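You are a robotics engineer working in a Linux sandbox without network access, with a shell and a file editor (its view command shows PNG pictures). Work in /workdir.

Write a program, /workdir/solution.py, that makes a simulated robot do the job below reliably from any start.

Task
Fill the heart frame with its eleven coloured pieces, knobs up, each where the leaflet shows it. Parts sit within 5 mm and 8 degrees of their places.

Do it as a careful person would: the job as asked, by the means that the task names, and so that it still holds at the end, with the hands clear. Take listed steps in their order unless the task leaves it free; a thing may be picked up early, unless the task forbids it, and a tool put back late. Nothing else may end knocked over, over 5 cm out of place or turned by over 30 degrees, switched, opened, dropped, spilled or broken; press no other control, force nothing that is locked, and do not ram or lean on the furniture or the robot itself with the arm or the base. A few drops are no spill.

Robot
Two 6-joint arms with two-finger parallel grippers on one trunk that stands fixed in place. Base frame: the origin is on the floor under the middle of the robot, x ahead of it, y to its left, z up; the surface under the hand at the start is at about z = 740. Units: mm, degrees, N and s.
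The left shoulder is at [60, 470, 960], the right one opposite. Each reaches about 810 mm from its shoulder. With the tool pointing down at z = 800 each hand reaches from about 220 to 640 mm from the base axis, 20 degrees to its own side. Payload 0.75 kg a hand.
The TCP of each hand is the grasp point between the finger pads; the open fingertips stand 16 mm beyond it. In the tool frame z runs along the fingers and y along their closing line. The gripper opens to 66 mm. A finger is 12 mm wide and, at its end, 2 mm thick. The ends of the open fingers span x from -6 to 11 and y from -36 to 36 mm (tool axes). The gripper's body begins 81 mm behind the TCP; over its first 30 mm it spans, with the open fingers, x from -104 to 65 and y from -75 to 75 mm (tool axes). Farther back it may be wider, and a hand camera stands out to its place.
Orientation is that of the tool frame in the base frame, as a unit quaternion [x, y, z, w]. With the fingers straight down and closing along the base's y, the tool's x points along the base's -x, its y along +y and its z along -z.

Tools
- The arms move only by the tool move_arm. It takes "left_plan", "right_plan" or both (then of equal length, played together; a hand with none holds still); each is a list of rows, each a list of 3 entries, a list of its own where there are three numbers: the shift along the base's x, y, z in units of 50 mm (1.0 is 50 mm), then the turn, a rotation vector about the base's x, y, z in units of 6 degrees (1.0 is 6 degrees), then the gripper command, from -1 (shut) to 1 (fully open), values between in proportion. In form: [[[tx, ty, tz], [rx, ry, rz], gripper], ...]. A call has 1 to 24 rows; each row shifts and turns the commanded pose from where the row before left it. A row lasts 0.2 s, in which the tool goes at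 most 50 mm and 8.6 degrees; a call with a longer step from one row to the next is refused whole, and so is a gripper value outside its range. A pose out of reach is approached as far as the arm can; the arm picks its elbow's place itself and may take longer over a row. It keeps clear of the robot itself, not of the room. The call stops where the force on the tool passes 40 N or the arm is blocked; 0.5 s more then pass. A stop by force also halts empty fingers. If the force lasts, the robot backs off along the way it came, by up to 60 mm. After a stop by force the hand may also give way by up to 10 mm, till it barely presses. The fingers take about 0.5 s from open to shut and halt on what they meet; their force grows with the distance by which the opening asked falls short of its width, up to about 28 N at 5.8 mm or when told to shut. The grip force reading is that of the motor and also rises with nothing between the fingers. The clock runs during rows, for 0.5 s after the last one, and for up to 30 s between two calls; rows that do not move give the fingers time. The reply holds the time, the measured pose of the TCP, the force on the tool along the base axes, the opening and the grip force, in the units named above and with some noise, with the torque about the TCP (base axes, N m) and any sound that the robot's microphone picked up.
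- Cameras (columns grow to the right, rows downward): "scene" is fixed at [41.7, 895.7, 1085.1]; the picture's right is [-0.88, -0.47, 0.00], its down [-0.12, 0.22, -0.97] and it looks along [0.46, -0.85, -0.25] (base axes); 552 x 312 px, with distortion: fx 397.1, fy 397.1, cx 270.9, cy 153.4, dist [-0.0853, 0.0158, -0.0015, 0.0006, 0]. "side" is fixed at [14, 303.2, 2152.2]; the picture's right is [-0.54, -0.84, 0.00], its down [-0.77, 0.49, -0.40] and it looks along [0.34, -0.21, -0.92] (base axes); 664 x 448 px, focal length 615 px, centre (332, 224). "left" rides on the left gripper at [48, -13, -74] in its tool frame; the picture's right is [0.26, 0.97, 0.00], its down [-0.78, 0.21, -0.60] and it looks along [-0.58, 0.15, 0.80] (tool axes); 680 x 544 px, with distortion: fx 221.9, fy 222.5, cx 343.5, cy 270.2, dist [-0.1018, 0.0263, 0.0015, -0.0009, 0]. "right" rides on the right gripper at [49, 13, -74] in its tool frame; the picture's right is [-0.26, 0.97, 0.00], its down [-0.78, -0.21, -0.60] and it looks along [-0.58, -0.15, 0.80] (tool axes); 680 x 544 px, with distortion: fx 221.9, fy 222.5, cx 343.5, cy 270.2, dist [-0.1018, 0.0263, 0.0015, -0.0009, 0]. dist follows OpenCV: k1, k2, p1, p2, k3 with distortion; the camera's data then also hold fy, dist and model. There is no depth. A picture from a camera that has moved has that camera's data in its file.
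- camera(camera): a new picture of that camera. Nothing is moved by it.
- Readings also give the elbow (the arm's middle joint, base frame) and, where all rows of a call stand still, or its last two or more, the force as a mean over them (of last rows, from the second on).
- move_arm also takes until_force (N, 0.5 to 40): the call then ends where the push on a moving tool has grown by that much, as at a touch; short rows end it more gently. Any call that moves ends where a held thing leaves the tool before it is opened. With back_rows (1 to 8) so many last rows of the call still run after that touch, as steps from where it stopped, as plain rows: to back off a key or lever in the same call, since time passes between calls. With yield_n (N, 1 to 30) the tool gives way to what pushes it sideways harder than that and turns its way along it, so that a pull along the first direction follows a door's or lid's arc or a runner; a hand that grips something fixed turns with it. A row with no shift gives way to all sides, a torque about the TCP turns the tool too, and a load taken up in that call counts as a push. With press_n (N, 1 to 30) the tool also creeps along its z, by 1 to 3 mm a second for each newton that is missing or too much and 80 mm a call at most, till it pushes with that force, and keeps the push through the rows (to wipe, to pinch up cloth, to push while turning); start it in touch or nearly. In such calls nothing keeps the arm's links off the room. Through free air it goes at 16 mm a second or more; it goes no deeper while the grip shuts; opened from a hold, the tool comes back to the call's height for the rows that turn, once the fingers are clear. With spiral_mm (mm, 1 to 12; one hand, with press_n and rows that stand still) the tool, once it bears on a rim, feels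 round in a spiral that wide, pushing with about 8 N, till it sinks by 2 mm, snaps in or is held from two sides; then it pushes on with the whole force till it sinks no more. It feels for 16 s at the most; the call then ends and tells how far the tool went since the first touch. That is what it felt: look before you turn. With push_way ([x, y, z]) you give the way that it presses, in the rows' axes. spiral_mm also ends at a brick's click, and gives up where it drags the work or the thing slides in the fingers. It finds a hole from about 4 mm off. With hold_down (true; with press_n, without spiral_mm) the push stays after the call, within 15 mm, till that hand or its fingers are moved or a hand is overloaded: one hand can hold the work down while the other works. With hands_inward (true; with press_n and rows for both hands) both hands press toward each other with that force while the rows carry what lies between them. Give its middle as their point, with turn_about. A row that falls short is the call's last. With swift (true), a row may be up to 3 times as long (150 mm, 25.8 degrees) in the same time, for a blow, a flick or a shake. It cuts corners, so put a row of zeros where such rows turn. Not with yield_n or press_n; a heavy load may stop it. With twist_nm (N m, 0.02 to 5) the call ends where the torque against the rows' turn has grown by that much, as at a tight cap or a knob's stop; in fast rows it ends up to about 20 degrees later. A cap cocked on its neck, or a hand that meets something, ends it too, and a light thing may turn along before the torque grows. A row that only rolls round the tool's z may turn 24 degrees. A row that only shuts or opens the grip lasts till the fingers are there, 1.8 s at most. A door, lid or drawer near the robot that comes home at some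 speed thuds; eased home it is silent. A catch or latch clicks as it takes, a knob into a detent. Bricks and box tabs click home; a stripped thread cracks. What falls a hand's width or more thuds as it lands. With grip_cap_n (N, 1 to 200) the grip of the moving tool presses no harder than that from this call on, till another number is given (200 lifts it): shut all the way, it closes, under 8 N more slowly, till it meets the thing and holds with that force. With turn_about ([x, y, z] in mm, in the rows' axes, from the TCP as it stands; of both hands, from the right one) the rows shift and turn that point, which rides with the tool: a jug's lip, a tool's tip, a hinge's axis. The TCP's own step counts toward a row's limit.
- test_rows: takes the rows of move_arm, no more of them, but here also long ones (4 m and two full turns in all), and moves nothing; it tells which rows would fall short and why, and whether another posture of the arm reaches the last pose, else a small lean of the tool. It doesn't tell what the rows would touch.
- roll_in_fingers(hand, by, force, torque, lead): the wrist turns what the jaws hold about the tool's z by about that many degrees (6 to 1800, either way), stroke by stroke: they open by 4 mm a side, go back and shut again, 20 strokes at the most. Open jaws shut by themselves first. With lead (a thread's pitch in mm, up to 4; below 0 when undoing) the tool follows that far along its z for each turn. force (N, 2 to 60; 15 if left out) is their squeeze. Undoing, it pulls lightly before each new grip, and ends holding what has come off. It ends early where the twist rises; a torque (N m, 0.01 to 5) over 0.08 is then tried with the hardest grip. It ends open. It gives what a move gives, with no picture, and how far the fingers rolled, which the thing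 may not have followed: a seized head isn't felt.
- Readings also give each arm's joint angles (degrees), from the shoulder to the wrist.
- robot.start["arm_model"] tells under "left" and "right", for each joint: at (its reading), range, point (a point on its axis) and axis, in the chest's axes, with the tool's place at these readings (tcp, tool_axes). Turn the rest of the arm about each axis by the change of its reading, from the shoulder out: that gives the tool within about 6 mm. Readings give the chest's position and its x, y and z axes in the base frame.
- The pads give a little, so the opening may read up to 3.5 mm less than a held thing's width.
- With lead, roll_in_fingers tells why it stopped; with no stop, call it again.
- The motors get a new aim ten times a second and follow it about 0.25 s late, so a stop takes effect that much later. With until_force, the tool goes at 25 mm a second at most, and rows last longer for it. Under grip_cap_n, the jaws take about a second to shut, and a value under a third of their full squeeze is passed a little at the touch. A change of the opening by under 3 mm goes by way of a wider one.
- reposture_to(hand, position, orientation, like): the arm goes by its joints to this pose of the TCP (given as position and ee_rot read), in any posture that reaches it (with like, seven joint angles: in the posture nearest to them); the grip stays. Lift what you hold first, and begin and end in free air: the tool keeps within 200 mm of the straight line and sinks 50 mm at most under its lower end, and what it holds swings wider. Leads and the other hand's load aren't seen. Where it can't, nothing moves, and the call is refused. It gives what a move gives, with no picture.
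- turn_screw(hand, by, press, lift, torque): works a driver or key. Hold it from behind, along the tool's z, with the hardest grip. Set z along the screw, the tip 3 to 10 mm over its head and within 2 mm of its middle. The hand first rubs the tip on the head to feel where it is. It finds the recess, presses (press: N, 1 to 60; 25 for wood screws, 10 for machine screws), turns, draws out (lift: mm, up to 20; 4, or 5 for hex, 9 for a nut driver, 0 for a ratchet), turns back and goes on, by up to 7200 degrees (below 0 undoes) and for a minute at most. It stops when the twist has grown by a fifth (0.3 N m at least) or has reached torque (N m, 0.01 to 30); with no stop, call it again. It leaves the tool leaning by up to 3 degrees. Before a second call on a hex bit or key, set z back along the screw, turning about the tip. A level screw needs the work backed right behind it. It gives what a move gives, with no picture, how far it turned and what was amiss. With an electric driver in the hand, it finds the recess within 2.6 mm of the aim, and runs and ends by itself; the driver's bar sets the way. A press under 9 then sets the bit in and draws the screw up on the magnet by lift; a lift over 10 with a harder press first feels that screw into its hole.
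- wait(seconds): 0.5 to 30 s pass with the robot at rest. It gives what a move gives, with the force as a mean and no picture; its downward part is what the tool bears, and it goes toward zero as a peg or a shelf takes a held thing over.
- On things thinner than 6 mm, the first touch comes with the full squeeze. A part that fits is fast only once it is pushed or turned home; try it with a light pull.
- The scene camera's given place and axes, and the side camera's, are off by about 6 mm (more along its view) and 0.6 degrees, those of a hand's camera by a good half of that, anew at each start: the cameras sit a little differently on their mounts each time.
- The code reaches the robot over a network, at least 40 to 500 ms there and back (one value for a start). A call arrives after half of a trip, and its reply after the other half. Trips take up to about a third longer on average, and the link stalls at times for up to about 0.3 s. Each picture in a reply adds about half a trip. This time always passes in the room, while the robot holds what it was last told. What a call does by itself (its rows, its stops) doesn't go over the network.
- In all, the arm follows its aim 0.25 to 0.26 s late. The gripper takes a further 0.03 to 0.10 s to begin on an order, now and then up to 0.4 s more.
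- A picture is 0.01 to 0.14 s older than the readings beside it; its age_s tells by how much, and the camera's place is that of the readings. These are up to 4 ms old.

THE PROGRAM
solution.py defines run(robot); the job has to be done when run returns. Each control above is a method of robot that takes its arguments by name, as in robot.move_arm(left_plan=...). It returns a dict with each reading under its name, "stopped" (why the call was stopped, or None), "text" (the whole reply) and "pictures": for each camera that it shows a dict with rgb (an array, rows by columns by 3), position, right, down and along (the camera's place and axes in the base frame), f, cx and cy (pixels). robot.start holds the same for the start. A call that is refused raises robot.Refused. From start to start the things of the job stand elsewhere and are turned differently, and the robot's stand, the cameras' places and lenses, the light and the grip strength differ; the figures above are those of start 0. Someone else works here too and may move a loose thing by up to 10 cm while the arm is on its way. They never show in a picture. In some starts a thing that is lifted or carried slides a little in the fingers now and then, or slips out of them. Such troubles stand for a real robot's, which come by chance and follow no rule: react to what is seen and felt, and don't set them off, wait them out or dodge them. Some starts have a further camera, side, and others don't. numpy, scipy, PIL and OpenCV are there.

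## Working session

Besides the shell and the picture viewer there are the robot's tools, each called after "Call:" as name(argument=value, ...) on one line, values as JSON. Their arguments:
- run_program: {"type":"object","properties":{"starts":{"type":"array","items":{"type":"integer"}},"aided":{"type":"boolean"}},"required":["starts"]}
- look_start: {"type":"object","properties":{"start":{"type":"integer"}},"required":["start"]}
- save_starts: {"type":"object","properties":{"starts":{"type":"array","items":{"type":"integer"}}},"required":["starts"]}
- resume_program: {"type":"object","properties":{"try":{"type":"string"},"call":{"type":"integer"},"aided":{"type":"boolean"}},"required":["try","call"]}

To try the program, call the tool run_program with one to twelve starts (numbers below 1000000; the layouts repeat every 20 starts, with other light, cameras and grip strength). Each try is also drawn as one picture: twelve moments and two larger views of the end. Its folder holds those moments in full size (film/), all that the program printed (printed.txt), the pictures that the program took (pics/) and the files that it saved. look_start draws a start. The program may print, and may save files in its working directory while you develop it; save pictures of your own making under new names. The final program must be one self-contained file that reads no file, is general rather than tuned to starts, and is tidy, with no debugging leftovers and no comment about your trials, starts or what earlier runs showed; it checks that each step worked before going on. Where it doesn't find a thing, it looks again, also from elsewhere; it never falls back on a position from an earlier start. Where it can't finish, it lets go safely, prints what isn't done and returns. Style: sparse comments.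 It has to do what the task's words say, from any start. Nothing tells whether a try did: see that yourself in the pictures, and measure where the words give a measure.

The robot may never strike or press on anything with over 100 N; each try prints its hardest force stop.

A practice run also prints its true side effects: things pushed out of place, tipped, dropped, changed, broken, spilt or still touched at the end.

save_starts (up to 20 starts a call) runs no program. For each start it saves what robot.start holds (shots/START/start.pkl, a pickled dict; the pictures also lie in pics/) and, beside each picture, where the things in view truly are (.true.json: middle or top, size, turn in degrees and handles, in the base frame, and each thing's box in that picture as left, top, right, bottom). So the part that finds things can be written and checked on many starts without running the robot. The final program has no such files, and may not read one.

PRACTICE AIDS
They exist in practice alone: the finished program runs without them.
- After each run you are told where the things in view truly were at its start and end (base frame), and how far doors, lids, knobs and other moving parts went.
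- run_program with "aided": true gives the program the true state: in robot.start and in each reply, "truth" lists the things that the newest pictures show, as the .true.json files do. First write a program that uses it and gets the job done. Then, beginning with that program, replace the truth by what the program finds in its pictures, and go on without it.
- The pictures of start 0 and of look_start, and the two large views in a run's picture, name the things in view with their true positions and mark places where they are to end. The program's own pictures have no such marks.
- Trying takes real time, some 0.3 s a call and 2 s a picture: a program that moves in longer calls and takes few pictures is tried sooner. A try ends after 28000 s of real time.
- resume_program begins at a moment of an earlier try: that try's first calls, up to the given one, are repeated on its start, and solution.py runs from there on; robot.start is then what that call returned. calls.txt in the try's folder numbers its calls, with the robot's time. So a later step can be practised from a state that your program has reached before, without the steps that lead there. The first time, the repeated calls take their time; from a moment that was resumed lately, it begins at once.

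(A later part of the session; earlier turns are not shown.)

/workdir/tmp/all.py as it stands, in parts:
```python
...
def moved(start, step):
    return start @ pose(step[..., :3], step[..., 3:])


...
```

View /workdir/runs/024_start356/film.png

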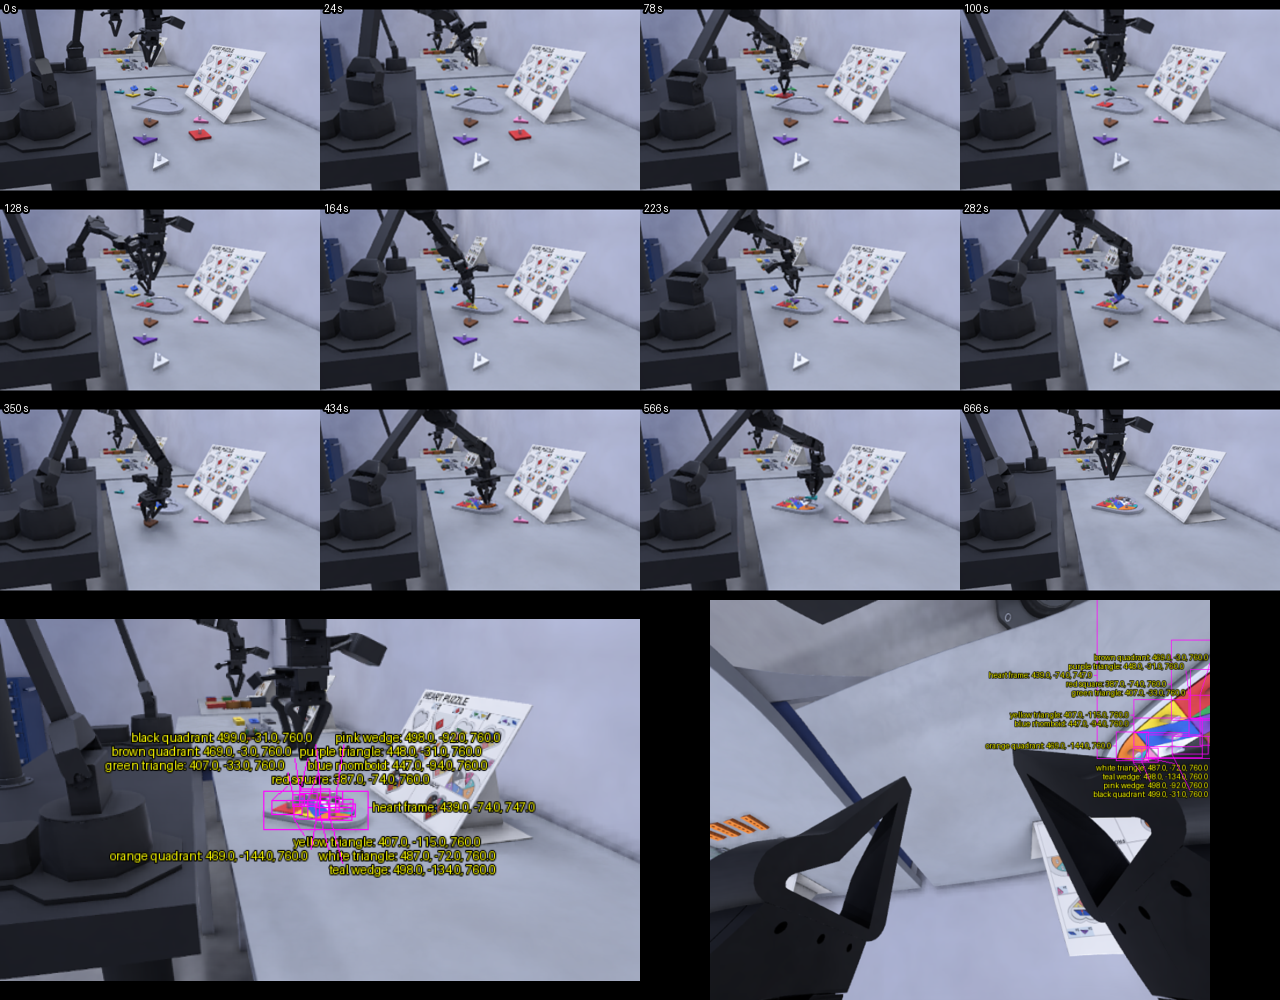

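View /workdir/runs/024_start355/film.png

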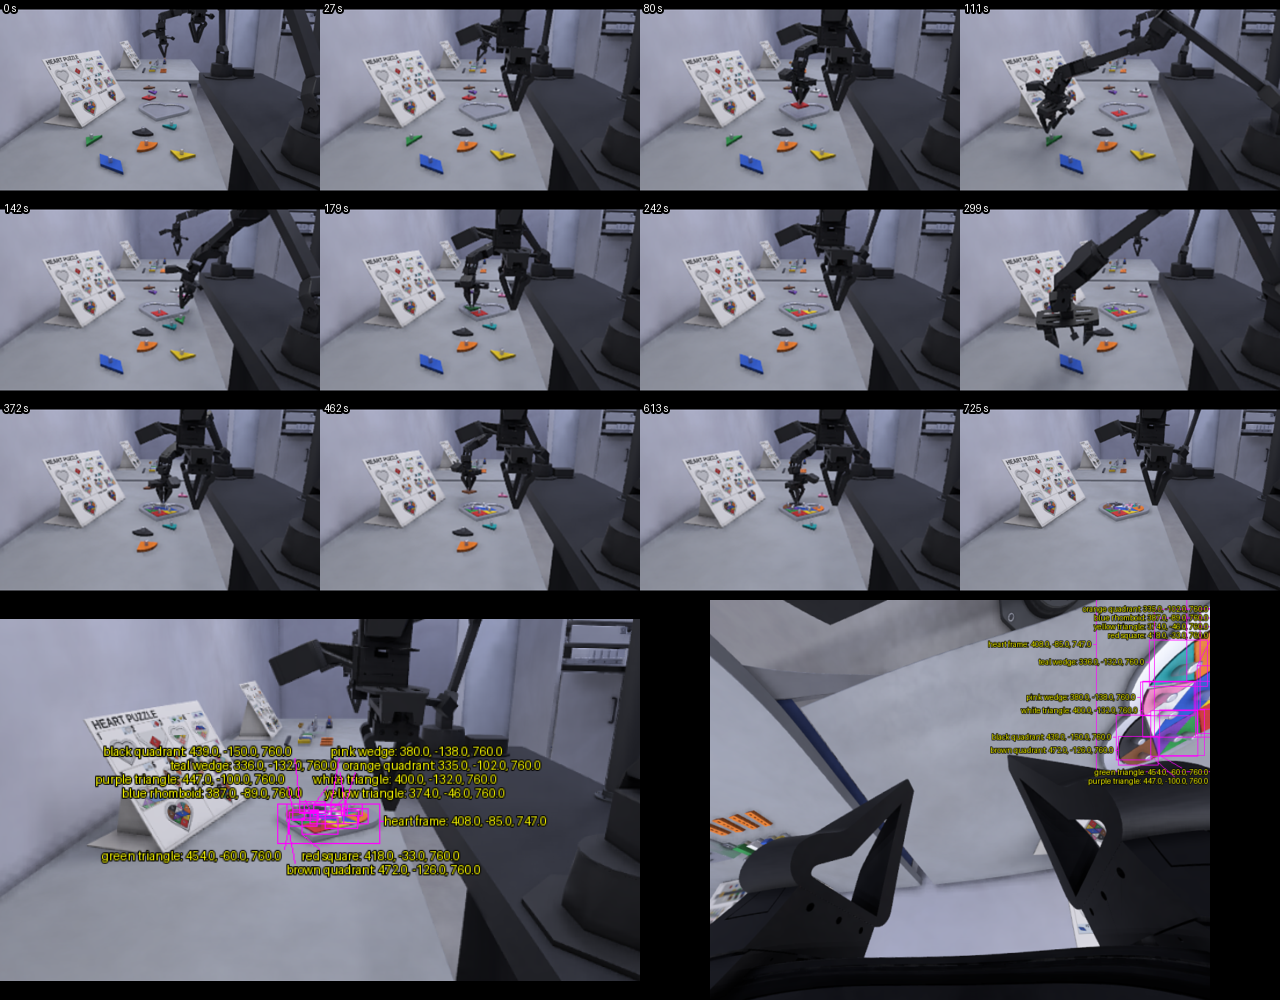

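```bash
cd /workdir && for s in 351 352 354 356; do echo == $s; ls runs/024_start$s/pics | grep png | tr '\n' ' ' | cut -c1-1400; echo; done; head -30 runs/024_start356/calls.txt | cut -c1-150; grep -n -i "left the tool\|thud\|stopped" runs/024_start35*/calls.txt | cut -c1-220 | head
```

```text
== 351
000_left.png 000_right.png 000_scene.png 000_side.png 004_left.png 006_left.png 009_left.png 011_left.png 015_right.png 017_right.png 020_right.png 022_right.png 025_right.png 027_right.png 035_right.png 038_right.png 040_right.png 051_right.png 056_left.png 058_left.png 066_left.png 069_left.png 080_right.png 083_right.png 094_right.png 096_right.png 099_right.png 104_right.png 118_right.png 122_left.png 124_left.png 127_left.png 129_left.png 136_left.png 139_left.png 149_right.png 151_right.png 159_right.png 162_right.png 165_right.png 178_right.png 180_right.png 182_right.png 189_right.png 191_right.png 193_right.png 198_right.png 209_right.png 213_left.png 215_left.png 223_left.png 225_left.png 235_right.png 238_right.png 244_right.png 246_right.png 248_right.png 258_right.png 260_right.png 262_right.png 272_right.png 274_right.png 276_right.png 288_right.png 290_right.png 292_right.png 298_right.png 302_right.png 304_right.png 316_right.png 321_left.png 323_left.png 333_left.png 336_left.png 345_right.png 347_right.png 358_right.png 360_right.png 362_right.png 375_right.png 378_left.png 380_left.png 386_left.png 388_left.png 390_left.png 399_left.png 402_left.png 404_left.png 411_left.png 415_left.png 417_left.png 422_left.png 434_left.png 438_right.png 440_right.png 446_right.png 448_right.png 450_right.png 459_right.png 461_right.png 464_right.png 

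== 352
000_left.png 000_right.png 000_scene.png 000_side.png 004_left.png 006_left.png 009_left.png 011_left.png 015_right.png 017_right.png 020_right.png 022_right.png 025_right.png 027_right.png 034_right.png 037_right.png 039_right.png 049_right.png 053_left.png 056_left.png 067_left.png 069_left.png 072_left.png 077_left.png 089_left.png 093_right.png 096_right.png 109_right.png 112_right.png 114_right.png 129_right.png 131_right.png 133_right.png 141_right.png 145_right.png 147_right.png 159_right.png 164_left.png 166_left.png 176_left.png 178_left.png 187_left.png 189_left.png 197_left.png 199_left.png 201_left.png 210_left.png 215_right.png 217_right.png 223_right.png 226_right.png 228_right.png 230_right.png 240_right.png 243_right.png 245_right.png 252_right.png 255_right.png 257_right.png 266_right.png 276_right.png 283_right.png 289_right.png 299_right.png 303_left.png 306_left.png 308_left.png 316_left.png 318_left.png 328_right.png 330_right.png 339_right.png 341_right.png 343_right.png 353_right.png 356_left.png 358_left.png 365_left.png 367_left.png 377_right.png 379_right.png 386_right.png 388_right.png 390_right.png 403_right.png 406_left.png 408_left.png 415_left.png 417_left.png 427_right.png 429_right.png 435_right.png 437_right.png 440_right.png 452_right.png 454_right.png 456_right.png 462_right.png 465_right.png 467_right.png 477_right.png 479_right.png 481_righ

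== 354
000_left.png 000_right.png 000_scene.png 000_side.png 004_left.png 006_left.png 009_left.png 011_left.png 015_right.png 017_right.png 020_right.png 023_right.png 026_right.png 028_right.png 042_right.png 045_right.png 047_right.png 053_right.png 067_right.png 073_left.png 075_left.png 078_left.png 080_left.png 083_left.png 094_left.png 097_left.png 099_left.png 113_left.png 117_left.png 119_left.png 126_left.png 128_left.png 142_right.png 145_right.png 151_right.png 154_right.png 156_right.png 161_right.png 173_right.png 176_right.png 178_right.png 184_right.png 188_right.png 190_right.png 200_right.png 203_left.png 205_left.png 215_left.png 217_left.png 219_left.png 225_left.png 230_left.png 243_left.png 246_right.png 248_right.png 255_right.png 257_right.png 259_right.png 269_right.png 271_right.png 273_right.png 279_right.png 282_right.png 284_right.png 289_right.png 302_right.png 305_left.png 307_left.png 318_left.png 320_left.png 330_right.png 332_right.png 339_right.png 342_right.png 344_right.png 356_right.png 360_left.png 362_left.png 368_left.png 370_left.png 378_left.png 381_left.png 388_left.png 390_left.png 392_left.png 398_left.png 411_left.png 413_left.png 415_left.png 421_left.png 423_left.png 435_right.png 437_right.png 444_right.png 448_right.png 450_right.png 459_right.png 461_right.png 463_right.png 469_right.png 472_right.png 474_right.png 486_right.png 488_

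== 356
000_left.png 000_right.png 000_scene.png 000_side.png 004_left.png 006_left.png 009_left.png 011_left.png 015_right.png 017_right.png 020_right.png 022_right.png 025_right.png 028_right.png 030_right.png 033_right.png 043_right.png 046_right.png 048_right.png 059_right.png 064_left.png 066_left.png 074_left.png 077_left.png 079_left.png 091_left.png 095_right.png 097_right.png 108_right.png 111_right.png 113_right.png 123_right.png 125_right.png 128_right.png 134_right.png 141_right.png 143_right.png 146_right.png 148_right.png 154_right.png 157_right.png 159_right.png 169_right.png 174_left.png 176_left.png 183_left.png 185_left.png 196_right.png 198_right.png 209_right.png 212_right.png 214_right.png 219_right.png 233_right.png 235_right.png 237_right.png 244_right.png 246_right.png 248_right.png 260_right.png 263_right.png 265_right.png 274_right.png 276_right.png 278_right.png 292_right.png 295_left.png 297_left.png 304_left.png 306_left.png 316_right.png 318_right.png 325_right.png 327_right.png 329_right.png 340_right.png 343_left.png 346_left.png 354_left.png 356_left.png 366_right.png 368_right.png 375_right.png 377_right.png 379_right.png 390_right.png 393_left.png 395_left.png 402_left.png 405_left.png 414_right.png 416_right.png 424_right.png 427_right.png 429_right.png 434_right.png 446_right.png 459_right.png 462_right.png 464_right.png 475_right.png 477_right.png 

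1 2.2 s move_arm
2 6.0 s move_arm
3 6.1 s camera
4 8.1 s move_arm
5 8.2 s camera
6 11.4 s move_arm
7 11.4 s camera
8 13.5 s move_arm
9 13.5 s camera
10 17.2 s move_arm
11 19.0 s move_arm
12 19.1 s camera
13 21.1 s move_arm
14 21.1 s camera
15 24.2 s move_arm
16 24.2 s camera
17 26.3 s move_arm
18 26.3 s camera
19 53.2 s move_arm
20 53.3 s camera
21 59.2 s move_arm
22 59.3 s camera
23 63.5 s move_arm
24 63.6 s camera
25 65.2 s move_arm
26 65.3 s camera
27 66.8 s move_arm
28 67.8 s move_arm
29 68.8 s move_arm
30 69.8 s move_arm
```

```bash
cd /workdir && python3 - <<'E'
import cv2,numpy as np
def row(s,names):
    out=[]
    for n in names:
        im=cv2.imread(f'runs/024_start{s}/pics/{n}.png')[:400]
        im=cv2.resize(im,(400,235)); cv2.putText(im,f'{s} {n}',(4,16),0,0.55,(0,255,255),2); out.append(im)
    return np.hstack(out)
rows=[row(356,['020_right','025_right','028_right','030_right']),
      row(356,['125_right','141_right','143_right','146_right']),
      row(351,['009_left','122_left','124_left','127_left']),
      row(354,['009_left','073_left','075_left','078_left']),
      row(352,['006_left','303_left','306_left','308_left'])]
cv2.imwrite('tmp/moved.png',np.vstack(rows))
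E
```

```text
(no output)
```

View /workdir/tmp/moved.png

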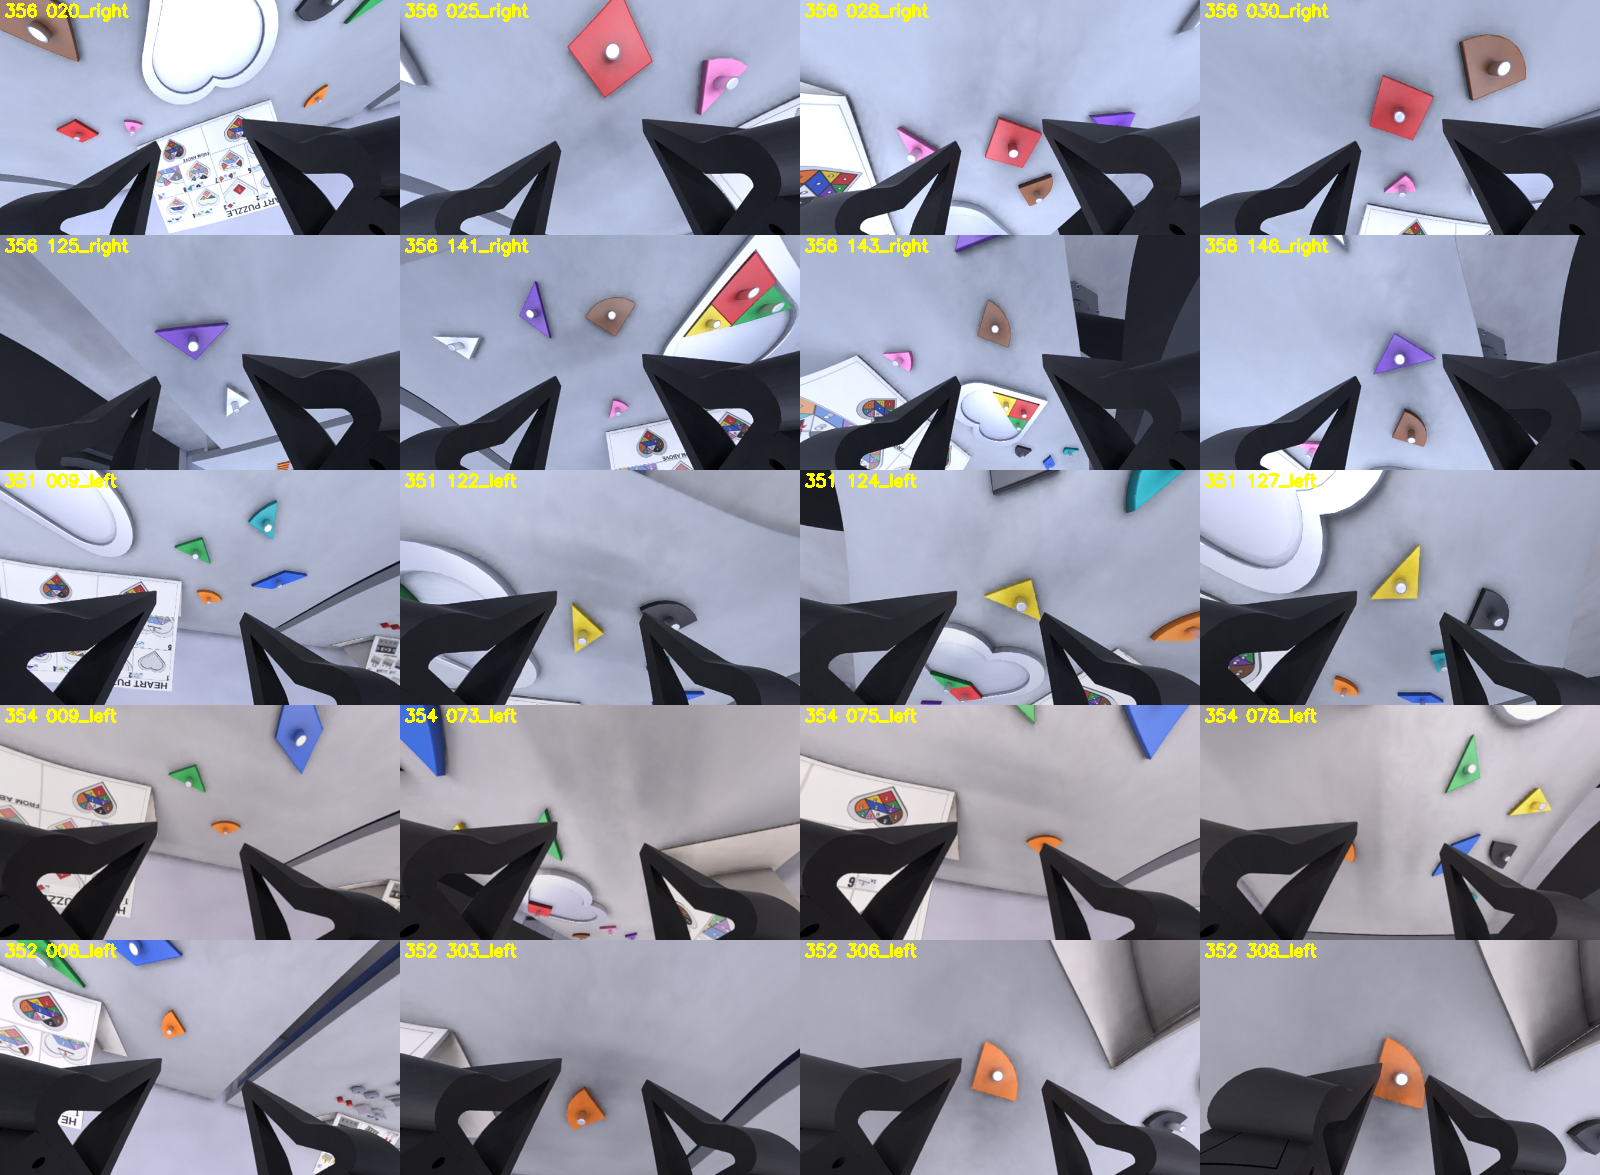

